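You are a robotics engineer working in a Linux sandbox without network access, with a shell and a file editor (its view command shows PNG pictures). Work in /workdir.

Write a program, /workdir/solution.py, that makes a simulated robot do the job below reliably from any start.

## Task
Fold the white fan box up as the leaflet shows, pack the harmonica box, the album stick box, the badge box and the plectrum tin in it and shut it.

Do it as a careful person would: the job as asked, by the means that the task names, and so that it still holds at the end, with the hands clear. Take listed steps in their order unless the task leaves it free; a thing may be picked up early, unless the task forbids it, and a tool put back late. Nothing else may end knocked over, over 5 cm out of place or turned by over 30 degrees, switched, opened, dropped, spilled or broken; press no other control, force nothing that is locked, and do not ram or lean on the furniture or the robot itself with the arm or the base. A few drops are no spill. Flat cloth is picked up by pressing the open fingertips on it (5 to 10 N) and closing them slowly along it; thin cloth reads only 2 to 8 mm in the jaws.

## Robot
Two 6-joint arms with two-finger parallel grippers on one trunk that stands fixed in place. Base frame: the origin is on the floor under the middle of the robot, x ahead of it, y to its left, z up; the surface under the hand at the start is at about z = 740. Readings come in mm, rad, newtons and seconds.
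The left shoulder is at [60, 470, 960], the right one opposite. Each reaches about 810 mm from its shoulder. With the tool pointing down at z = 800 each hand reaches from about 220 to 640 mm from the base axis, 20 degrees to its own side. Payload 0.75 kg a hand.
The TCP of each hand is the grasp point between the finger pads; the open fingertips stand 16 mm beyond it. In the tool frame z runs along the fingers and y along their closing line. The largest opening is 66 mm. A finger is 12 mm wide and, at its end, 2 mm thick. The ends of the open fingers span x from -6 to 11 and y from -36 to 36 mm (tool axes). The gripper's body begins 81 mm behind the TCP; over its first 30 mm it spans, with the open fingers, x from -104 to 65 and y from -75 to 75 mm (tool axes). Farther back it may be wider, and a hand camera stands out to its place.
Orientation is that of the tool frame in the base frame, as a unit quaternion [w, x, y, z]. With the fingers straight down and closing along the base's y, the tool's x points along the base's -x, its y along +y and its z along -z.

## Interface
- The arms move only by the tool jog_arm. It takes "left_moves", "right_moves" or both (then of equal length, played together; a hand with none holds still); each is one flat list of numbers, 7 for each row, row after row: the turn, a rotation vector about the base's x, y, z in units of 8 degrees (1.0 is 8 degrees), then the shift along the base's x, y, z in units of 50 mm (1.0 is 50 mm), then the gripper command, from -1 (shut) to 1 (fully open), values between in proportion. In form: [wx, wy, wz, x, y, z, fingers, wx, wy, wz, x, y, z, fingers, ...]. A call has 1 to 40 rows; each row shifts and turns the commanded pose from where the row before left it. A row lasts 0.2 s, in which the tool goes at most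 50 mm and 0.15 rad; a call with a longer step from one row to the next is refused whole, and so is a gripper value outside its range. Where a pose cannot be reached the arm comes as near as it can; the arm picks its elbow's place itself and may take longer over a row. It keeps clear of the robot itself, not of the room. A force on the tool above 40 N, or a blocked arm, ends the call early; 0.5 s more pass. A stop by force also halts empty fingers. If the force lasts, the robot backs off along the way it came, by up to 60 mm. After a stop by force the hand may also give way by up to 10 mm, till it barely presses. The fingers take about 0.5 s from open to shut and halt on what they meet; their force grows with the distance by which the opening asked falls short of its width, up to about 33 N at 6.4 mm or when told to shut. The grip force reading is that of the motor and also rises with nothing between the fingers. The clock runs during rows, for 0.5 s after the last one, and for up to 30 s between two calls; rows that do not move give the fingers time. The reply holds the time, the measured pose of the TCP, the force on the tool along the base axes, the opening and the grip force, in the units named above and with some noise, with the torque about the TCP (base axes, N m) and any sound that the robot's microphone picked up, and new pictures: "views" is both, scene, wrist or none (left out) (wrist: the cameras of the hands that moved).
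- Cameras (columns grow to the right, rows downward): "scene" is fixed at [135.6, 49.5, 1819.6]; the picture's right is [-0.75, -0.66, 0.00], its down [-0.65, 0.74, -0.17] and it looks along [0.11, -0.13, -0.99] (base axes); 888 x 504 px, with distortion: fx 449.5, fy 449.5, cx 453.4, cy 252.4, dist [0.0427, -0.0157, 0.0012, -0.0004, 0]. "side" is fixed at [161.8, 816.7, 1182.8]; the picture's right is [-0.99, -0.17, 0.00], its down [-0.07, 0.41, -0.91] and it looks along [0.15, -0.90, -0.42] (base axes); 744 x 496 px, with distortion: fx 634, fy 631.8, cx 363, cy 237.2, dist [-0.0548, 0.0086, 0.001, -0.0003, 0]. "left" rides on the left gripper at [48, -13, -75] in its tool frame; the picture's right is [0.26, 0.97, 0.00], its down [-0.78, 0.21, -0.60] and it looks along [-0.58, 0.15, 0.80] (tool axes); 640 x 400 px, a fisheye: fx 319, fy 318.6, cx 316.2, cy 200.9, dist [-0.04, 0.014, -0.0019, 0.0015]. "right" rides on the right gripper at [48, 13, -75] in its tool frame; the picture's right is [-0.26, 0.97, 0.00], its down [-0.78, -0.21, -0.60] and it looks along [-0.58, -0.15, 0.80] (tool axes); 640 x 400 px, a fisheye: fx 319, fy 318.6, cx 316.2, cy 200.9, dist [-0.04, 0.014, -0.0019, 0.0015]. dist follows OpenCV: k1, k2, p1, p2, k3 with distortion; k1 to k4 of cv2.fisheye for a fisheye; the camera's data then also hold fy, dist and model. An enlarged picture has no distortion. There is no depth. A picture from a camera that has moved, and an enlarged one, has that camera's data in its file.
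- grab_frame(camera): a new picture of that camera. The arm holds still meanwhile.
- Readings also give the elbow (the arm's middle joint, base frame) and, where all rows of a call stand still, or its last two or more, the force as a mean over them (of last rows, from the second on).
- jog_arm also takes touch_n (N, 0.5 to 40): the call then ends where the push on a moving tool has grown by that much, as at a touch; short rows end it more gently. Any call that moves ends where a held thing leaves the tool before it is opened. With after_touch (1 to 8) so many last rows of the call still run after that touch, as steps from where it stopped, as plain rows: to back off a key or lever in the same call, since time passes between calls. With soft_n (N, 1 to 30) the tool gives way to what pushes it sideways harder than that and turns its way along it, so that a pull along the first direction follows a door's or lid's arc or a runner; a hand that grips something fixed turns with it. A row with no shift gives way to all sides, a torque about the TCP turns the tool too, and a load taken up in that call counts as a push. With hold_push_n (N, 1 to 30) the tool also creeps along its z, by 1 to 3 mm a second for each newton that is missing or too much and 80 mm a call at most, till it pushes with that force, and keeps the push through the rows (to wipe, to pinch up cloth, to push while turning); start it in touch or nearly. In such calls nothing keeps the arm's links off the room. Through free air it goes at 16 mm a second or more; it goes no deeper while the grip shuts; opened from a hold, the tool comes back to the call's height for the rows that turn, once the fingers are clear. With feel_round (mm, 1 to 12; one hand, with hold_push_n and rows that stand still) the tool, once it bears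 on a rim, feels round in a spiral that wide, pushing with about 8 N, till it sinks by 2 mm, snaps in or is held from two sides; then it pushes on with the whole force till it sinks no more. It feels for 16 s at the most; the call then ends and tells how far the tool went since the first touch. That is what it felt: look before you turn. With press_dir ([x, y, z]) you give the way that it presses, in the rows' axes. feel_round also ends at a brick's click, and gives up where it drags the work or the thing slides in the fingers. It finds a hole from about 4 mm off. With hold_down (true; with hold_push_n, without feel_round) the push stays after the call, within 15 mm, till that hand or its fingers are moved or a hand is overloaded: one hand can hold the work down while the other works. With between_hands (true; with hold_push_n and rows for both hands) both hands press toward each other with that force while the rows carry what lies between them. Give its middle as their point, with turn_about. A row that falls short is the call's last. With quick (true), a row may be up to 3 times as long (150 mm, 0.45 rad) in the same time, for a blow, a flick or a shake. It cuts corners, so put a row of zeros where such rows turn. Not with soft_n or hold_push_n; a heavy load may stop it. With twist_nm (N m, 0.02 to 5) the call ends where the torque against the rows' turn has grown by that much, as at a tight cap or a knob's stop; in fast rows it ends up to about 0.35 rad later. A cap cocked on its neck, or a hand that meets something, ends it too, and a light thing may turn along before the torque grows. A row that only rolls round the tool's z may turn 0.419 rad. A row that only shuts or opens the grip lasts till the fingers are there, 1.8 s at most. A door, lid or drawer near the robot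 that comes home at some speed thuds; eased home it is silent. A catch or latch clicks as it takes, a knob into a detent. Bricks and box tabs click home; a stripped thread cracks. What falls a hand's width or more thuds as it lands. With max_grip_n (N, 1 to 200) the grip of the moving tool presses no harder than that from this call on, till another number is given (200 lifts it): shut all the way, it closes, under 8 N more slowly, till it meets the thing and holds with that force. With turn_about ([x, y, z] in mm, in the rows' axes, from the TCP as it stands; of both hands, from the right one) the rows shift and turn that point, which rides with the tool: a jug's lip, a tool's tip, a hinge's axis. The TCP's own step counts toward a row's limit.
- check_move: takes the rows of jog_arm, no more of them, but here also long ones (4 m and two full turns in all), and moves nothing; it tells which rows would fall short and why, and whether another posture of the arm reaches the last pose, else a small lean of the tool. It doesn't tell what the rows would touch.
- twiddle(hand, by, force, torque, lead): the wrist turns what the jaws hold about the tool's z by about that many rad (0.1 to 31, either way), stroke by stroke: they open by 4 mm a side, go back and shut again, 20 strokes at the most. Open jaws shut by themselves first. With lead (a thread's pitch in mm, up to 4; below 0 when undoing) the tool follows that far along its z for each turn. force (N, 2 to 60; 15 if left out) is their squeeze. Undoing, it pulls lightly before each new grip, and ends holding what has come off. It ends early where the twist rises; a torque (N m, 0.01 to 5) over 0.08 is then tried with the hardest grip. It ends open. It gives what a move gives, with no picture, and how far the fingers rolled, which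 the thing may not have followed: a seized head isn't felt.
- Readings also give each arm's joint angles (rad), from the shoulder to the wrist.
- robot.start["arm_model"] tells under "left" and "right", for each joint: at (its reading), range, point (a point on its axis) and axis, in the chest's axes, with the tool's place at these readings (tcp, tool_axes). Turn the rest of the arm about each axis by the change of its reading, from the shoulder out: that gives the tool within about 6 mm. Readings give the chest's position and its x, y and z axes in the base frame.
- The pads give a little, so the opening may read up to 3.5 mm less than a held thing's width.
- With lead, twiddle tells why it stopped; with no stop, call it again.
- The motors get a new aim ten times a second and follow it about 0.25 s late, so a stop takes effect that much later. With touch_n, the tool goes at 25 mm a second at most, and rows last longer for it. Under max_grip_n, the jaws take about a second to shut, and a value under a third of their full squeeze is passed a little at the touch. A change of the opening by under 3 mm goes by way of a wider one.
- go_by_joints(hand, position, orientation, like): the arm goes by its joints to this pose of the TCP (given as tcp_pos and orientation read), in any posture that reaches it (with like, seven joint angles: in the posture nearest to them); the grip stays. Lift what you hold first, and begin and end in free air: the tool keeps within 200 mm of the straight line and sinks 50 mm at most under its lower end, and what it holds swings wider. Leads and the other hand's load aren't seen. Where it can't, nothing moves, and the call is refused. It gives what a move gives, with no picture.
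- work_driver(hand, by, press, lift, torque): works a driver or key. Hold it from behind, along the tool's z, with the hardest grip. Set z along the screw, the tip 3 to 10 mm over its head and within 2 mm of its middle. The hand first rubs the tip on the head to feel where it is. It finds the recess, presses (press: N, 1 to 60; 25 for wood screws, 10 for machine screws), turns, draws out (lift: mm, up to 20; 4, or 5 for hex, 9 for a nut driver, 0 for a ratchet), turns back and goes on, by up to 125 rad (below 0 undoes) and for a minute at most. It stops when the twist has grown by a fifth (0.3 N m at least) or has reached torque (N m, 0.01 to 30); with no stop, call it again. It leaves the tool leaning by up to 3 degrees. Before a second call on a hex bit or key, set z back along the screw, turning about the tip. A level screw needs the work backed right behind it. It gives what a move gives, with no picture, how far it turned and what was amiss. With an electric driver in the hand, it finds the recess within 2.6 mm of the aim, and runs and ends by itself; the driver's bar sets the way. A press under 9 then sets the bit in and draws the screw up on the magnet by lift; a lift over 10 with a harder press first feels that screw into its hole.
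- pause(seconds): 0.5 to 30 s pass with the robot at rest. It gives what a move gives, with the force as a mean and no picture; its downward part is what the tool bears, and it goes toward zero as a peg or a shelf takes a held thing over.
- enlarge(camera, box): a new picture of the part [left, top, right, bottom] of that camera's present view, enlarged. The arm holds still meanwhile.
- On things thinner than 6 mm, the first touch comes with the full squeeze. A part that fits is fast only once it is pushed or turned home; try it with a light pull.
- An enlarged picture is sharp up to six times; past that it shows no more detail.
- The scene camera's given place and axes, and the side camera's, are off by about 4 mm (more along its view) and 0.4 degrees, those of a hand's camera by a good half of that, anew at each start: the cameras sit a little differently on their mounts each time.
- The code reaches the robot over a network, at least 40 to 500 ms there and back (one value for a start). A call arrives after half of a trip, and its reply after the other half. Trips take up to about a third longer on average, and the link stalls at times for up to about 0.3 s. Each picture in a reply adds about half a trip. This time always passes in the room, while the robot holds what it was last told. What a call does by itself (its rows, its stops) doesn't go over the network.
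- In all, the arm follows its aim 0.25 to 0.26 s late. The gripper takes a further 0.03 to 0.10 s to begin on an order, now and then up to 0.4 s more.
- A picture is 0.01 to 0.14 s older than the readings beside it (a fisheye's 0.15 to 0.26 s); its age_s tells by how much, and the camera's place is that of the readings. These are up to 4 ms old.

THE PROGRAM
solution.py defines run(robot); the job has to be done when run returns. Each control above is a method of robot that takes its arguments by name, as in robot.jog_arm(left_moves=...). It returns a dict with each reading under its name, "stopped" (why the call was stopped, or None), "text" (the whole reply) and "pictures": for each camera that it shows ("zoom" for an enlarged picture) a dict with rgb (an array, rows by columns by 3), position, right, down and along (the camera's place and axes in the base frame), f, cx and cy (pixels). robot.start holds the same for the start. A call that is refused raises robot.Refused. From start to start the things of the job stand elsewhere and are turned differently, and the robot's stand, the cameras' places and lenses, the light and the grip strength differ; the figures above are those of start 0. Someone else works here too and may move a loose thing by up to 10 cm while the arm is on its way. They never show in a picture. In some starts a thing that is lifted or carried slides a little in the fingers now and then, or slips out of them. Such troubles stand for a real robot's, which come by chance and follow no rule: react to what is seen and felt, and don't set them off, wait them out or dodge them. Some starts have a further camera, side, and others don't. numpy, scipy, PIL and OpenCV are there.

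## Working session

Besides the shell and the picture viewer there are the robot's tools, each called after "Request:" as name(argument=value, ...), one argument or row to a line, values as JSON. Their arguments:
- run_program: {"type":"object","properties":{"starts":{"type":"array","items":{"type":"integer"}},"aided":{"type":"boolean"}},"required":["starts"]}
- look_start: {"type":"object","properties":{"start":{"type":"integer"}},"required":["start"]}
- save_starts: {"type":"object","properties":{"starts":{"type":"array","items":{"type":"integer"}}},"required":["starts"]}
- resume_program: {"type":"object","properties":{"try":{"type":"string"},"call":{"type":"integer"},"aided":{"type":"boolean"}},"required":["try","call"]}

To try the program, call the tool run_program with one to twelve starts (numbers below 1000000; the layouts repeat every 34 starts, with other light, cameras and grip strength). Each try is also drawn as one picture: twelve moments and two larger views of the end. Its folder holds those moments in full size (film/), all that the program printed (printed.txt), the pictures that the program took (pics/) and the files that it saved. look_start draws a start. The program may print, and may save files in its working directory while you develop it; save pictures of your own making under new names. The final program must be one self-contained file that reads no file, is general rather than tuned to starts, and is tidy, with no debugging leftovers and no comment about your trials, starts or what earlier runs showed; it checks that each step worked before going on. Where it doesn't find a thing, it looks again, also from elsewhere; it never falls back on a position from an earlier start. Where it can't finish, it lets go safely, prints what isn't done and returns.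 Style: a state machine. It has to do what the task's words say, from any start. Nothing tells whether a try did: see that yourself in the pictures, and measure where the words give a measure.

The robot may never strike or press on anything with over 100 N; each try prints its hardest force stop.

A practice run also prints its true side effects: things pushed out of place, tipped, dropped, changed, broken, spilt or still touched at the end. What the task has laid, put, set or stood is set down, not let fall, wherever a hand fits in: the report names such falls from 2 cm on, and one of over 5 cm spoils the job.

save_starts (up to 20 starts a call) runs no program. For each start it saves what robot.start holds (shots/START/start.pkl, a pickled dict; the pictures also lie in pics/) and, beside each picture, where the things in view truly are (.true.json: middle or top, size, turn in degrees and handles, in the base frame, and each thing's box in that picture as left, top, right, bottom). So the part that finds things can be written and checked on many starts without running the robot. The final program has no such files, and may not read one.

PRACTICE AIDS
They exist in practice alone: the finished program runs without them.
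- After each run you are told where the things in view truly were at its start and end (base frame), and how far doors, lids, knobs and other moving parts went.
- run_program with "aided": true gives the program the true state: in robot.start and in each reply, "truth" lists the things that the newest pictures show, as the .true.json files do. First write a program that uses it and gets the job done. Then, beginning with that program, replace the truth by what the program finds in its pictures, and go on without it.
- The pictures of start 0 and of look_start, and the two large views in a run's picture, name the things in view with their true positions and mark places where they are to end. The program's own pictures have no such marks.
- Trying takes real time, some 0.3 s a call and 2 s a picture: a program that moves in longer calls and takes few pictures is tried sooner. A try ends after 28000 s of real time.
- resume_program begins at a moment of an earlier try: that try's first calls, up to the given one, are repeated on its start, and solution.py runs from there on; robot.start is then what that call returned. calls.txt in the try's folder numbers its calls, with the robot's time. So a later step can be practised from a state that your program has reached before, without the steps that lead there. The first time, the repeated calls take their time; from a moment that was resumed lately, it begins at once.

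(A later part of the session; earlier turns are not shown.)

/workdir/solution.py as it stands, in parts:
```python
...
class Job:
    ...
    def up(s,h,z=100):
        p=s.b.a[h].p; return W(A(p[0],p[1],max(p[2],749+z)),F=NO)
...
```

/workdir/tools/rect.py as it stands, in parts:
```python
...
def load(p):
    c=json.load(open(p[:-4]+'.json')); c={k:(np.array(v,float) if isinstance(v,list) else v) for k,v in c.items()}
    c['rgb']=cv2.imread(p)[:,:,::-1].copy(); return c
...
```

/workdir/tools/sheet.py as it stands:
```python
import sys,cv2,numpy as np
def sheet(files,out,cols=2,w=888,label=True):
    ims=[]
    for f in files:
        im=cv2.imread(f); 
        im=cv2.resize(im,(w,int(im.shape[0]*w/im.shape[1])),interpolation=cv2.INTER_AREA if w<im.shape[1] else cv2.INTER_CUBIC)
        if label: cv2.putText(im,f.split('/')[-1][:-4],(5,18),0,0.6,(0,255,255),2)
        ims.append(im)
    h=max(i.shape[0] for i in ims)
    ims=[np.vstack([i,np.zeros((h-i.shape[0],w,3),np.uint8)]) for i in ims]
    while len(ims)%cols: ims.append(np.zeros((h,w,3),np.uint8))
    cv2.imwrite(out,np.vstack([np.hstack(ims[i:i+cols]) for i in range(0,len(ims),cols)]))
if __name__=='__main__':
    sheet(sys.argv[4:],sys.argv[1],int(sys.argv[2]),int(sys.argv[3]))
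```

```bash
cd /workdir; cut -c1-170 runs/034_start0/printed.txt | grep box | head -14; cut -c1-170 runs/043_start0/printed.txt | head -14; cut -c1-190 runs/044_start0/printed.txt;  python3 tools/sheet.py /tmp/s.png 3 640 $(ls runs/004_start0/pics/*_right.png | head -6)
```

```text
[71] held box [-6. 15.  1.] -1.0 0 {'lbe': 56, 'rbe': 61, 'ls': 66, 'rs': 62, 'lfe': 64}
[75] primed box [-7. 15.  1.] -1.0 0 {'lbe': 56, 'rbe': 61, 'ls': 66, 'rs': 62, 'lfe': 64, 'rfe': 66}
[78] end up box [-7. 15.  1.] 0.0 0 {'lbe': 56, 'rbe': 61, 'ls': 66, 'rs': 62, 'iw': 8, 'wt': 9, 'fw': 7, 'lfe': 64, 'rfe': 66}
[79] under box [-4. 19.  1.] 1.0 0 {'lbe': 56, 'rbe': 61, 'ls': 66, 'rs': 62, 'iw': 1, 'wt': 1, 'lfe': 64, 'rfe': 66}
[80] corner box [-3. 81.  1.] -2.0 0 {'lbe': 56, 'rbe': 61, 'ls': 66, 'rs': 62, 'lfe': 64, 'rfe': 66}
[81] front 15 box [-3. 83.  1.] -2.0 0 {'lbe': 56, 'rbe': 61, 'ls': 66, 'rs': 62, 'lfe': 64, 'rfe': 66}
[82] front 30 box [-3. 83.  1.] -2.0 0 {'lbe': 56, 'rbe': 61, 'ls': 66, 'rs': 62, 'lfe': 64, 'rfe': 66}
[83] front 45 box [-3. 83.  1.] -2.0 0 {'lbe': 56, 'rbe': 61, 'ls': 66, 'rs': 62, 'lfe': 64, 'rfe': 66}
[84] front 60 box [-3. 83.  1.] -2.0 0 {'lbe': 56, 'rbe': 61, 'ls': 66, 'rs': 62, 'lfe': 64, 'rfe': 66}
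[85] front 75 box [-3. 83.  1.] -2.0 0 {'lbe': 56, 'rbe': 61, 'ls': 66, 'rs': 62, 'lfe': 64, 'rfe': 66}
[86] front 92 box [-3. 83.  1.] -2.0 0 {'lbe': 56, 'rbe': 61, 'ls': 66, 'rs': 62, 'lfe': 64, 'rfe': 66}
[88] free box [-3. 83.  1.] -2.0 0 {'lbe': 56, 'rbe': 61, 'ls': 66, 'rs': 62, 'lfe': 64, 'rfe': 66}
[91] roll (-140, 40) (-99, 69) box [-3. 83.  1.] -2.0 0 {'lbe': 56, 'rbe': 61, 'ls': 66, 'rs': 62, 'lfe': 64, 'rfe': 66}
[92] roll (-110, 40) (-69, 69) box [-3. 83.  1.] -2.0 0 {'lbe': 56, 'rbe': 61, 'ls': 66, 'rs': 62, 'lfe': 64, 'rfe': 66}
[75] edge r [   5.8 -179.9    0.8] err [ 0.2 -1.8  0.1] F [-1.8 -9.9  3.4] w 65.9 t 121.2
[76] primed r [   4.  -183.5    4.4] err [-2.   0.6 -1.6] F [ 2.2  0.6 -1.3] w 64.4 t 123.0
[76] primed box [-7. 15.  1.] -1.0 0 {'rbe': 61, 'lbe': 56, 'rs': 62, 'ls': 66, 'fw': 1, 'lfe': 64, 'rfe': 66}
[78] edge r [   4.3 -179.4    1.1] err [-1.3 -1.5  0.1] F [-1.1 -9.4  2.2] w 65.3 t 125.9
[79] end up r [   4.5 -174.8   28.8] err [ 0.3 -3.2 -0.5] F [-0.8 -9.9 -0.7] w 65.4 t 128.0
[79] end up box [-7. 15.  1.] 0.0 0 {'rbe': 61, 'lbe': 56, 'rs': 62, 'ls': 66, 'iw': 8, 'wt': 9, 'fw': 7, 'lfe': 64, 'rfe': 66}
[80] bend r [  5.1 -97.1  62.4] err [0.7 0.3 0.5] F [-0.6 -5.7  1.4] w 64.7 t 131.4
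[80] bend box [-7. 16.  1.] 0.0 0 {'rbe': 61, 'lbe': 56, 'rs': 62, 'ls': 66, 'iw': 11, 'wt': 94, 'fw': 14, 'lfe': 65, 'rfe': 66}
[81] corner r [   7.1 -119.5    1. ] err [ 2.9 -5.9 -0.3] F [-3.1 -9.   4.4] w 65.2 t 136.1
[81] corner box [-7. 16.  1.] 0.0 0 {'rbe': 61, 'lbe': 56, 'rs': 62, 'ls': 66, 'iw': 1, 'wt': 51, 'fw': 10, 'lfe': 65, 'rfe': 67}
[82] front r [  6.7 -78.6  43. ] err [ 2.4 -5.3 -0.2] F [-3.1 -5.7  1.3] w 64.7 t 138.9
[82] front box [-7. 16.  1.] 0.0 0 {'rbe': 61, 'lbe': 56, 'rs': 62, 'ls': 66, 'wt': 41, 'fw': 83, 'lfe': 93, 'rfe': 93}
[83] free r [   3.7 -183.4   44.8] err [-0.4  0.9 -1.5] F [ 2.8  2.1 -0.9] w 64.5 t 142.1
[83] free box [-7. 16.  1.] 0.0 0 {'rbe': 61, 'lbe': 56, 'rs': 62, 'ls': 61, 'wt': 38, 'fw': 34, 'lfe': 93, 'rfe': 70}
[87] half r [  3.6 -80.2  36.4] err [ 3.7 -2.2  0.4] F [-2.1 -2.7  2.7] w 49.6 t 149.5
[87] half box [-7. 16.  1.] 0.0 0 {'iw': 3, 'wt': 60, 'fw': 85, 'rbe': 61, 'lbe': 56, 'rs': 65, 'rfe': 109, 'ls': 61, 'lfe': 110}
  IK left [103.   41.   24.8] 3.6 [ 0.8  1.2  0.6  0.4  0.8 -1. ]
  IK left [104.   41.   18.2] 5.3 [ 0.8  1.2  0.6  0.4  0.7 -1. ]
  IK left [104.1  41.   17.7] 5.3 [ 0.8  1.2  0.6  0.4  0.7 -1. ]
  IK left [101.6  41.   17. ] 3.5 [ 0.8  1.2  0.6  0.4  0.7 -1. ]
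[90] clamp l [91.7 27.1 11.7] err [5.6 2.2 0.7] F [ 6.7 -5.6 -0.9] w 14.8 t 157.0
[90] clamp box [-2. 24.  1.] -3.0 0 {'iw': 3, 'wt': 63, 'fw': 80, 'rbe': 56, 'lbe': 56, 'rs': 86, 'rfe': 88, 'ls': 64, 'lfe': 101}
[91] unclamp l [76.1 24.9 83.7] err [ 1.9 -0.1 -1.4] F [-0.1 -0.1 -1.5] w 61.7 t 160.2
[91] unclamp box [-2. 24.  1.] -3.0 0 {'iw': 3, 'wt': 63, 'fw': 79, 'rbe': 56, 'lbe': 56, 'rs': 80, 'rfe': 87, 'ls': 64, 'lfe': 101}
[94] clamp l [-91.5  20.5  12.9] err [-5.2 -4.5  1.9] F [-4.2  3.1  1.9] w 14.5 t 167.2
[94] clamp box [-11.  32.   1.] 2.0 0 {'iw': 4, 'wt': 65, 'fw': 74, 'rbe': 56, 'lbe': 56, 'rs': 77, 'rfe': 85, 'ls': 85, 'lfe': 87}
[96] roll (-75, 32) (-32, 66) r [  3.9 -75.5  35.1] err [ 4.1 -0.4  3.3] F [ 0.1 -1.7  1.5] w 55.2 t 169.0
[96] roll (-75, 32) (-32, 66) box [-10.  33.   1.] 2.0 0 {'iw': 4, 'wt': 71, 'fw': 79, 'rbe': 56, 'lbe': 56, 'rs': 78, 'rfe': 96, 'ls': 85, 'lfe': 88}
[97] roll (-74, 30) (-26, 54) r [  3.5 -71.6  34.2] err [3.7 2.7 4.6] F [-1.2 -0.1  6. ] w 54.4 t 170.8
[97] roll (-74, 30) (-26, 54) box [-10.  33.   1.] 2.0 0 {'iw': 8, 'wt': 80, 'fw': 85, 'rbe': 56, 'lbe': 56, 'rs': 84, 'rfe': 107, 'ls': 86, 'lfe': 90}
[99] roll (-74, 26) (-29, 38) r [  3.6 -70.3  34.7] err [3.8 4.1 9.4] F [-4.  -4.3 15.6] w 47.5 t 172.3
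[99] roll (-74, 26) (-29, 38) box [-10.  33.   1.] 2.0 0 {'iw': 17, 'wt': 91, 'fw': 83, 'rbe': 56, 'lbe': 56, 'rs': 91, 'rfe': 99, 'ls': 89, 'lfe': 89}
[100] roll (-74, 24) (-39, 26) r [  4.8 -62.6  41.2] err [ 4.8 11.7 17.9] F [-6.  -2.7 20.9] w 35.7 t 173.5
[100] roll (-74, 24) (-39, 26) box [-9. 31.  1.] 2.0 0 {'iw': 35, 'wt': 80, 'fw': 84, 'rbe': 56, 'lbe': 56, 'rs': 91, 'rfe': 98, 'ls': 89, 'lfe': 89}
[102] roll (-74, 20) (-50, 19) r [  1.1 -71.1  20.9] err [1.2 2.4 1. ] F [-1.6  0.4  4.2] w 22.9 t 174.8
[102] roll (-74, 20) (-50, 19) box [-9. 20.  1.] 0.0 0 {'iw': 66, 'wt': 92, 'fw': 88, 'rbe': 56, 'lbe': 56, 'rs': 89, 'rfe': 89, 'ls': 89, 'lfe': 89}
[103] roll (-73, 18) (-58, 17) r [  1.1 -70.1  20.7] err [1.2 5.1 2.7] F [-2.2 -1.1  6.4] w 19.4 t 176.3
[103] roll (-73, 18) (-58, 17) box [-9. 20.  1.] 0.0 0 {'iw': 74, 'wt': 88, 'fw': 89, 'rbe': 56, 'lbe': 56, 'rs': 89, 'rfe': 89, 'ls': 89, 'lfe': 89}
[104] roll (-72, 17) (-63, 17) r [  1.6 -69.4  20.6] err [1.6 4.7 3.7] F [1.7 4.4 2.7] w 13.3 t 177.3
[104] roll (-72, 17) (-63, 17) box [-9. 20.  1.] 0.0 0 {'iw': 99, 'wt': 73, 'fw': 89, 'rbe': 56, 'lbe': 56, 'rs': 88, 'rfe': 89, 'ls': 89, 'lfe': 89}
[106] open r [  0.4 -79.5  69.3] err [ 0.4  0.3 -0.6] F [ 1.1 -1.1 -1.9] w 27.6 t 178.9
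[106] open box [-9. 20.  1.] 0.0 0 {'iw': 105, 'wt': 70, 'fw': 89, 'rbe': 56, 'lbe': 56, 'rs': 88, 'rfe': 89, 'ls': 89, 'lfe': 89}
[107] unclamp l [-74.8  23.   85.8] err [-0.6 -2.1  1.1] F [ 0.5 -1.7 -2.1] w 61.7 t 182.0
[107] unclamp box [-1. 20.  1.] 1.0 0 {'iw': 52, 'wt': 47, 'fw': 48, 'rbe': 56, 'lbe': 56, 'rs': 74, 'rfe': 74, 'ls': 73, 'lfe': 73}
```

View /tmp/s.png

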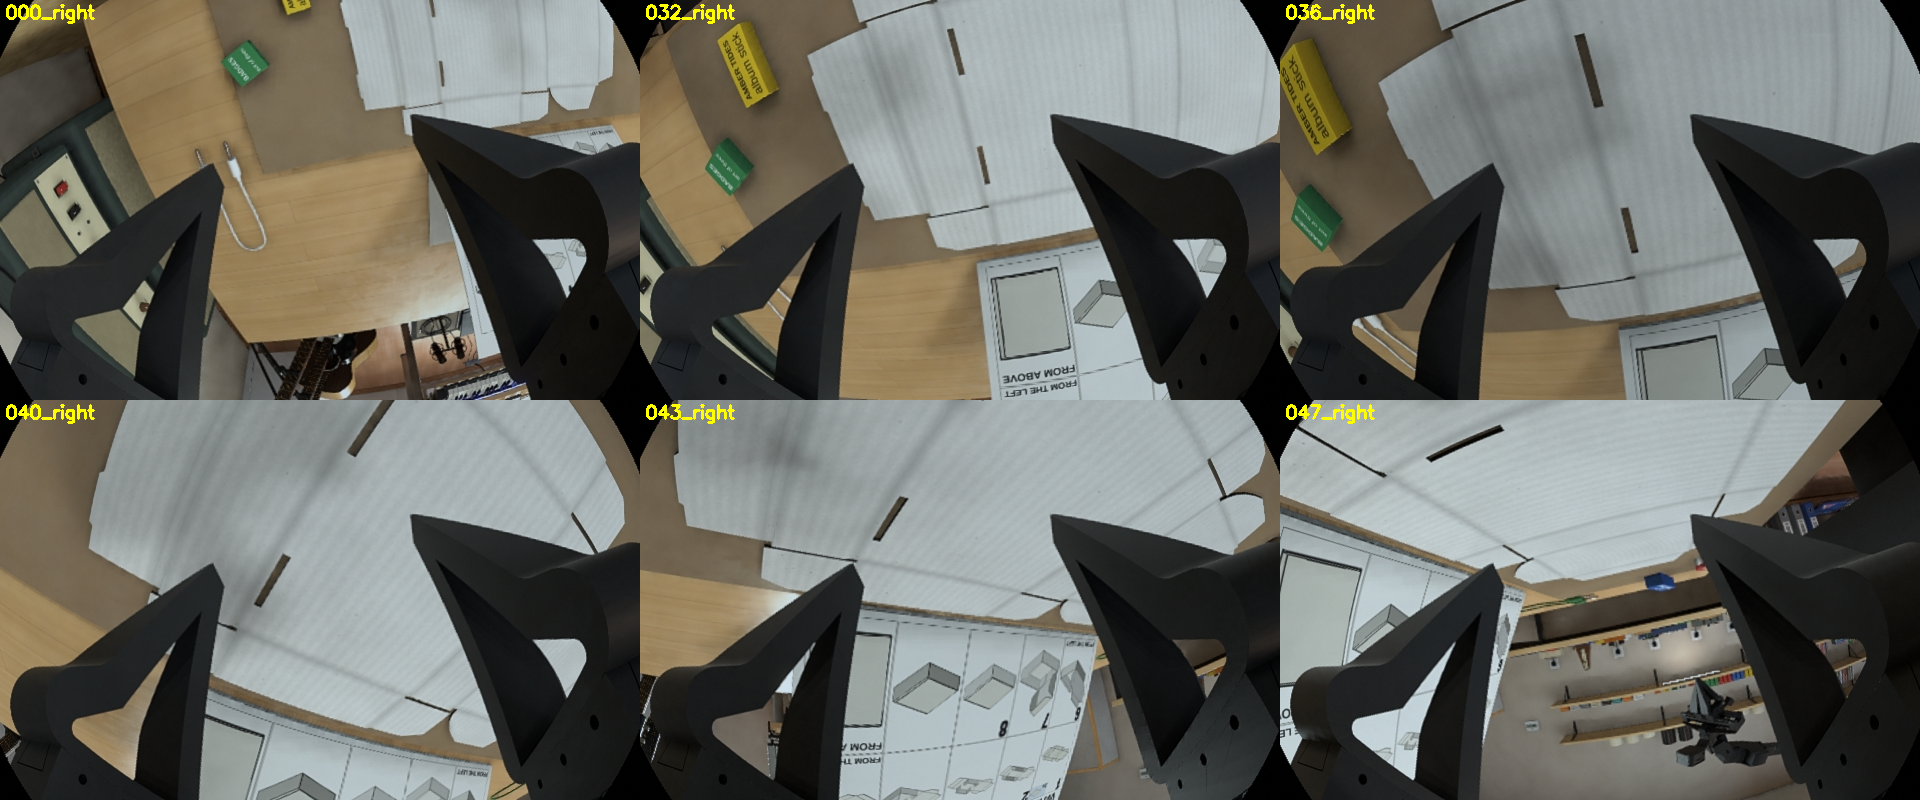

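```bash
mkdir -p /workdir/src; cd /workdir
cat > src/a.py <<'E'
"""Fold the white fan box, pack the four things into it and shut it.

Lengths are in mm, forces in N, angles in degrees unless a name says otherwise.
The box frame has its origin under the middle of the box's floor, X pointing
away from the robot, Y toward the lid and Z up.
"""
from dataclasses import dataclass, field, replace

import cv2
import numpy as np
from scipy.optimize import least_squares
from scipy.spatial.transform import Rotation

X, Y, Z = np.eye(3)
ZERO = np.zeros(3)
HANDS = ("left", "right")
OTHER = {"left": "right", "right": "left"}
OPEN = 66.0                     # widest opening of the jaws
TIP = 16.0                      # fingertips beyond the TCP
JOINTS = [0, 1, 3, 4, 5, 6]     # the joints that move, among the seven that are read


class Fault(Exception):
    """A step did not have the effect that it should have."""


# ---------------------------------------------------------------- geometry

def vec(*values):
    return np.array(values, float)


def norm(v):
    return float(np.linalg.norm(v))


def unit(v):
    return np.asarray(v, float) / norm(v)


def cos_sin(angle):
    return np.cos(np.radians(angle)), np.sin(np.radians(angle))


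def rot(rotvec):
    angle = norm(rotvec)
    if angle < 1e-12:
        return np.eye(3)
    x, y, z = np.asarray(rotvec) / angle
    k = np.array([[0, -z, y], [z, 0, -x], [-y, x, 0]])
    return np.eye(3) + np.sin(angle) * k + (1 - np.cos(angle)) * k @ k


def turn(axis, angle):
    return rot(axis * np.radians(angle))


def rotvec(matrix):
    return Rotation.from_matrix(matrix).as_rotvec()


def tool(azimuth, tilt):
    """Tool axes with the fingers down, tilted toward an azimuth and closing across it."""
    return turn(Z, azimuth) @ turn(Y, -tilt) @ np.diag([-1.0, 1.0, -1.0])


@dataclass
class Pose:
    p: np.ndarray
    R: np.ndarray

    def __matmul__(self, other):
        return Pose(self.p + self.R @ other.p, self.R @ other.R)

    def __call__(self, points):
        return np.asarray(points, float) @ self.R.T + self.p

    def inverse(self):
        return Pose(-self.R.T @ self.p, self.R.T)

    def nudged(self, change):
        """Shifted (mm) and turned (degrees) in its own axes."""
        return self @ Pose(change[:3], rot(np.radians(change[3:6])))


# ---------------------------------------------------------------- the arms

class Chain:
    """Kinematics of one arm, up to the point between its fingertips."""

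    def __init__(self, model, chest):
        self.at = np.array(model["at"])[JOINTS]
        self.limits = np.array(model["range"])[JOINTS]
        self.axes = np.array([chest.R @ unit(model["axis"][i]) for i in JOINTS])
        self.points = chest(np.array(model["point"])[JOINTS])
        axes = Rotation.from_matrix(chest.R @ np.array(model["tool_axes"]).T).as_matrix()
        self.home = Pose(chest(model["tcp"]) + TIP * axes[:, 2], axes)

    def links(self, q):
        """Fingertip pose, and every joint's axis and place."""
        R, t = np.eye(3), np.zeros(3)
        axes, points = np.empty((6, 3)), np.empty((6, 3))
        for i in range(6):
            axes[i], points[i] = R @ self.axes[i], R @ self.points[i] + t
            r = rot(self.axes[i] * (q[i] - self.at[i]))
            t, R = t + R @ (self.points[i] - r @ self.points[i]), R @ r
        return Pose(t, R) @ self.home, axes, points

    def forward(self, q):
        return self.links(q)[0]

    def inverse(self, pose):
        """Elbow-up joint angles for a pose, and how far they fall short of it."""
        shoulder, elbow, wrist = self.points[[1, 2, 4]]
        upper, fore = norm(elbow - shoulder), norm(wrist - elbow)

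        def spread(w):
            r = min(norm(w), upper + fore - 0.1)
            rise = np.arccos(np.clip((upper**2 + r**2 - fore**2) / (2 * upper * r), -1, 1))
            bend = np.arccos(np.clip((r**2 - upper**2 - fore**2) / (2 * upper * fore), -1, 1))
            return vec(np.arctan2(w[1], w[0]) * self.axes[0, 2], np.arccos(w[2] / norm(w)) - rise, bend)

        change = pose.R @ self.home.R.T
        w = pose.p + change @ (wrist - self.home.p) - shoulder
        zero = self.at[:3] - spread(wrist - shoulder)
        q = np.zeros(6)
        for _ in range(60):
            q[:3] = zero + spread(w)
            if q[1] < self.limits[1, 1] - 0.01:
                break
            w[:2] *= 0.997
        arm = np.eye(3)
        for i in range(3):
            arm = arm @ rot(self.axes[i] * (q[i] - self.at[i]))
        basis = np.array([self.axes[3], self.axes[4], np.cross(self.axes[3], self.axes[4])]).T
        m = basis.T @ arm.T @ change @ rot(self.axes[4] * self.at[4]) @ basis
        q[3:] = (np.arctan2(m[1, 0], -m[2, 0]) + self.at[3], np.arccos(np.clip(m[0, 0], -1, 1)),
                 np.arctan2(m[0, 1], m[0, 2]) + self.at[5])
        q[3:] = (q[3:] + np.pi) % (2 * np.pi) - np.pi
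        q = np.clip(q, self.limits[:, 0], self.limits[:, 1])
        got = self.forward(q)
        return q, norm(got.p - pose.p) + 200 * norm(rotvec(got.R @ pose.R.T))


@dataclass
class Aim:
    """A waypoint of the fingertips. What is left out stays as it was."""
    p: np.ndarray = None
    R: np.ndarray = None
    opening: float = None
    force: np.ndarray = None    # to be exerted there
    speed: float = None         # mm a row
    firm: np.ndarray = None     # keeps the joints' friction loaded along this direction
    swing: bool = False         # go by the joints rather than in a straight line


class Arm:
    """One soft arm: its calibration, and the commands that bring it where it should be."""
    STIFFNESS = vec(90, 320, 220, 80, 100, 15)                      # N m / rad
    PLAY = vec(5, 5.2, 8.5, 2.5, 2.8, 7.5) / 1000                   # rad lost to friction
    PLAY_BY_LOAD = vec(0, 0.85, 0, 0, 0, 0) / 1000
    SAG = vec(-0.7, 3.5, 7, 1, 0.7, -2) / 1000
    SAG_BY_LOAD = vec(0, 2, 0, 6, 9, 0) / 1000
    TURN = 0.115                                                    # rad a row

    def __init__(self, chain):
        self.chain = chain
        self.offset = np.zeros(6)       # true less read joint angles, rad
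        self.mount = np.zeros(6)        # the hand camera's place less its nominal one
        self.trim = np.zeros(6)
        self.lead = np.zeros(6)
        self.read = self.q = self.loaded = self.command = chain.at
        self.aim = Aim(chain.home.p, chain.home.R, OPEN, ZERO)
        self.force, self.opening = ZERO, OPEN

    def take(self, reply, hand):
        w, x, y, z = reply[hand + "_orientation"]
        R = Rotation.from_quat([x, y, z, w]).as_matrix()
        self.reported = Pose(np.array(reply[hand + "_tcp_pos"]) + TIP * R[:, 2], R)
        q, short = self.chain.inverse(self.reported)
        self.read = q if short < 1.5 else np.array(reply[hand + "_joint angles"])[JOINTS]
        self.force = np.array(reply[hand + "_wrist_force"])
        self.opening = reply[hand + "_gripper_width"]

    @property
    def pose(self):
        return self.chain.forward(self.read + self.offset)

    @property
    def error(self):
        return self.pose.p - self.aim.p

    def drive(self, q, aim):
        """Set the joint command that gives q and the aim's force, despite sag and friction."""
        tip, axes, points = self.chain.links(q)
        jacobian = np.cross(axes, tip.p - points)
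        masses = [(0.8, (points[1] + points[2]) / 2, 1), (0.9, (points[2] + points[4]) / 2, 3),
                  (0.9, 0.6 * points[4] + 0.4 * tip.p - 8 * tip.R[:, 0], 5)]
        weight = sum(-0.0098 * kg * (np.cross(axes, at - points)[:, 2]) * (np.arange(6) <= last)
                     for kg, at, last in masses)
        loaded = q + jacobian @ aim.force / 1000 / self.STIFFNESS
        if aim.firm is None:
            self.lead = np.clip(self.lead + (loaded - self.loaded) / 0.001, -1, 1)
        else:
            self.lead = np.clip(np.sign(jacobian @ aim.firm) + (q - self.q) / 0.002, -1, 1)
        self.q, self.loaded, self.aim = q, loaded, aim
        self.command = (loaded - self.offset - self.trim - self.SAG - self.SAG_BY_LOAD * weight
                        + self.lead * (self.PLAY + self.PLAY_BY_LOAD * abs(weight)))

    def plan(self, way):
        """One (joint angles, aim) for each row along the waypoints."""
        rows, q, last = [], self.q, self.aim
        for aim in way:
            aim = replace(aim, **{k: getattr(last, k) for k in ("p", "R", "opening", "force")
                                  if getattr(aim, k) is None})
            speed, twist = aim.speed or 33, rotvec(aim.R @ last.R.T)
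            if aim.swing:
                end = self.chain.inverse(aim)[0]
                poses = [self.chain.forward(q + (end - q) * t) for t in np.linspace(0, 1, 9)]
                count = max(abs(end - q).max() / 0.2, *(
                    8 * max(norm(a.p - b.p) / speed, norm(rotvec(a.R @ b.R.T)) / self.TURN)
                    for a, b in zip(poses, poses[1:])))
            else:
                count = max(norm(aim.p - last.p) / speed, norm(twist) / self.TURN)
            count = int(np.ceil(max(count, norm(aim.force - last.force) / 8, 1) - 1e-6))
            for t in np.arange(1, count + 1) / count:
                if aim.swing:
                    joints = q + (end - q) * t
                    pose = self.chain.forward(joints)
                else:
                    pose = Pose(last.p + (aim.p - last.p) * t, rot(twist * t) @ last.R)
                    joints = self.chain.inverse(pose)[0]
                rows.append((joints, Aim(pose.p, pose.R, last.opening + (aim.opening - last.opening) * t,
                                         last.force + (aim.force - last.force) * t, firm=aim.firm)))
            q, last = rows[-1]
        return rows

    def row(self, q, aim):
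        before = self.chain.forward(self.command)
        self.drive(q, aim)
        after = self.chain.forward(self.command)
        shift = after.p - before.p - TIP * (after.R - before.R)[:, 2]
        return [*(rotvec(after.R @ before.R.T) / np.radians(8)), *(shift / 50),
                np.clip(2 * aim.opening / OPEN - 1, -1, 1)]

    def give_way(self):
        """Take the place where the arm stands for its aim, as the robot does after a stop."""
        self.lead = np.zeros(6)
        self.q = self.loaded = self.read + self.offset
        self.drive(self.q, Aim(self.pose.p, self.pose.R, self.aim.opening, ZERO))


class Rig:
    """The robot: both arms, the cameras and the microphone."""

    def __init__(self, robot):
        self.robot = robot
        chest = Pose(np.array(robot.start["chest position"], float),
                     Rotation.from_matrix(np.array(robot.start["chest axes"]).T).as_matrix())
        self.arms = {h: Arm(Chain(robot.start["arm_model"][h], chest)) for h in HANDS}
        self.scene = robot.start["pictures"]["scene"]
        self.scene_fix = Pose(ZERO, np.eye(3))
        self.clicks = 0
        self.take(robot.start)
        for arm in self.arms.values():
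            arm.give_way()

    def take(self, reply):
        for hand, arm in self.arms.items():
            if hand + "_tcp_pos" in reply:
                arm.take(reply, hand)
        self.clicks += sum(line.count("click") for line in reply["text"].splitlines() if "heard" in line)
        return reply

    def call(self, name, **arguments):
        try:
            return self.take(getattr(self.robot, name)(**arguments))
        except self.robot.Refused as refusal:
            raise Fault(f"{name} was refused: {refusal}") from None

    def anchor(self, hand, pose):
        """Go to a pose in free air by an absolute command, from which the rows then count."""
        arm = self.arms[hand]
        arm.trim = np.zeros(6)
        arm.drive(arm.chain.inverse(pose)[0], Aim(pose.p, pose.R, arm.aim.opening, ZERO))
        sent = arm.chain.forward(arm.command)
        x, y, z, w = Rotation.from_matrix(sent.R).as_quat().tolist()
        self.call("go_by_joints", hand=hand, position=(sent.p - TIP * sent.R[:, 2]).tolist(),
                  orientation=[w, x, y, z], like=np.insert(arm.command, 2, 0).tolist())

    def move(self, rest=0, settle=False, **ways):
        """Lead one or both hands along waypoints; with settle, learn from where they end in free air."""
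        plans = {h: self.arms[h].plan(way) for h, way in ways.items()}
        count = max(map(len, plans.values())) + rest
        for first in range(0, count, 40):
            arguments = {}
            for hand, plan in plans.items():
                rows = np.array([self.arms[hand].row(*plan[min(i, len(plan) - 1)])
                                 for i in range(first, min(first + 40, count))])
                arguments[hand + "_moves"] = rows.ravel().tolist()
                if max(map(norm, rows[:, :3])) > 1.07 or max(map(norm, rows[:, 3:6])) > 0.995:
                    arguments["quick"] = True
            reply = self.call("jog_arm", **arguments)
            if reply["stopped"] or "out of reach" in reply["text"]:
                for arm in self.arms.values():
                    arm.give_way()
                raise Fault(reply["stopped"] or "a hand fell short of its aim")
        if settle:
            for hand in plans:
                arm = self.arms[hand]
                if norm(arm.chain.forward(arm.q).p - arm.pose.p) > 15:
                    raise Fault(f"the {hand} hand is not where it was sent")
                arm.trim = arm.trim + 0.7 * (arm.read + arm.offset - arm.q)

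    def go(self, hand, *way, **options):
        self.move(**{hand: way}, **options)

    def hand_view(self, hand):
        picture = self.call("grab_frame", camera=hand)["pictures"][hand]
        arm = self.arms[hand]
        seat = arm.reported.inverse() @ camera_pose(picture)
        return View(picture, arm.pose @ seat.nudged(arm.mount), hand, arm.read, seat)

    def scene_view(self, around=None):
        """The whole scene picture, or the part of it around some points, enlarged."""
        if around is None:
            picture = self.call("grab_frame", camera="scene")["pictures"]["scene"]
        else:
            whole = View(self.scene, self.scene_fix @ camera_pose(self.scene))
            uv = whole.project(around)
            box = np.clip([uv.min(0), uv.max(0)], 0, whole.size).astype(int)
            if (box[1] - box[0]).min() < 16:
                return self.scene_view()
            picture = self.call("enlarge", camera="scene", box=box.ravel().tolist())["pictures"]["zoom"]
        return View(picture, self.scene_fix @ camera_pose(picture))

E
cat > src/collect.py <<'E'
import pickle
def camera_pose(picture):
    axes = np.array([picture["right"], picture["down"], picture["along"]]).T
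    return Pose(np.array(picture["position"], float), Rotation.from_matrix(axes).as_matrix())
@dataclass
class View:
    picture: dict
    pose: Pose
    hand: str = None
    joints: np.ndarray = None
    seat: Pose = None
    @property
    def size(self): return self.picture['rgb'].shape[1::-1]
    def project(self,P):
        p=self.pose.inverse()(P); c=self.picture; return p[:,:2]/p[:,2:]*c['f']+[c['cx'],c['cy']]
SITE=vec(402,-100,749)
VIEWS={'right':[((-20,-90,130),tool(0,0)),((-50,-130,100),turn(X,20)@tool(-20,10)),((30,-130,110),tool(60,0)),((60,-60,90),tool(90,22)),((-80,-70,100),tool(115,15)),((-20,-130,110),tool(90,-15)),((0,-60,140),tool(150,5))],
 'left':[((-10,170,140),tool(0,0)),((-20,90,100),turn(X,-30)@tool(0,5)),((0,60,110),tool(-45,25)),((30,70,90),tool(-90,30)),((-80,150,100),tool(-115,15)),((20,220,110),tool(-90,-10)),((0,190,140),tool(-150,5))]}
def run(robot):
    rig=Rig(robot); out={'start':robot.start,'views':[],'truth':{}}
    rest={h:Pose(vec(80,s*230,960),tool(-85*s,0)) for h,s in(('left',1),('right',-1))}
    for h in HANDS: rig.anchor(h,rest[h])
    r=robot.grab_frame(camera='scene'); out['scene']=r['pictures']['scene']; T=out['truth']={t['name']:t for t in r['truth']}
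    c=vec(*T['white fan box']['centre'])
    out['zoom']=rig.scene_view(c+[(x,y,0) for x in(-170,170) for y in(-210,330)]).picture
    for h in HANDS:
        for p,R in VIEWS[h]:
            rig.go(h,Aim(SITE+p,R,OPEN,swing=True,speed=40),rest=2); v=rig.hand_view(h); print(h,rig.arms[h].error,np.round(rig.arms[h].q,2))
            out['views'].append((h,v.picture,v.joints,v.seat.p,v.seat.R,'blank'))
        for n in(('harmonica box','plectrum tin') if h=='left' else('album stick box','badge box')):
            t=T[n]; c=vec(*t['centre'][:2],749+80); best=min(((lambda q,e:10*e+abs(q[3])+.5*abs(q[5]))(*rig.arms[h].chain.inverse(Pose(c,tool(t['yaw']+u,0)))),u) for u in(0,180))[1]
            rig.go(h,Aim(rig.arms[h].aim.p*[1,1,0]+Z*900),Aim(c+Z*50,tool(t['yaw']+best,0),swing=True,speed=40),Aim(c),rest=2); v=rig.hand_view(h)
            out['views'].append((h,v.picture,v.joints,v.seat.p,v.seat.R,n))
        rig.go(h,Aim(rig.arms[h].aim.p*[1,1,0]+Z*960),Aim(rest[h].p,rest[h].R,swing=True,speed=40))
    pickle.dump(out,open('data.pkl','wb'))
E
cat src/a.py src/collect.py > solution.py; python3 - <<'E'
import pickle
exec(open('/workdir/solution.py').read())
class Rb: start=pickle.load(open('/workdir/shots/0/start.pkl','rb'))
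rig=Rig(Rb)
for h in HANDS:
    for p,R in VIEWS[h]+[(vec(80,230 if h=='left' else -230,960)-SITE,tool(-85 if h=='left' else 85,0))]:
        q,e=rig.arms[h].chain.inverse(Pose(SITE+p,R)); print(h,np.round(q,2),round(e,1))
E
```

```text
left [0.88 0.64 1.14 0.   1.37 0.88] 0.0
left [0.89 0.59 1.47 0.42 0.65 0.63] 0.1
left [ 1.01  0.71  1.18 -0.13  0.83  0.3 ] 0.1
left [ 0.81  0.8   1.1   0.46  0.89 -0.99] 0.1
left [ 0.91  0.51  1.53  0.28  1.   -1.23] 0.1
left [ 0.82  0.71  1.12 -0.12  1.44 -0.73] 0.1
left [ 0.8   0.62  1.17  0.09  1.37 -1.83] 0.1
left [ 1.49 -0.35  2.21 -0.    1.28  0.  ] 0.1
right [0.72 0.34 1.68 0.   1.13 0.71] 0.0
right [0.61 0.1  2.2  0.26 0.56 0.78] 0.1
right [ 0.57  0.41  1.63 -0.    1.1  -0.47] 0.1
right [ 0.52  0.53  1.57  0.43  0.9  -1.3 ] 0.2
right [ 0.72  0.27  1.93  0.32  0.89 -1.49] 0.2
right [ 0.74  0.41  1.66 -0.2   1.26 -0.75] 0.1
right [ 0.7   0.45  1.46  0.09  1.26 -1.95] 0.2
right [ 1.49 -0.35  2.21 -0.    1.28  0.  ] 0.0
```

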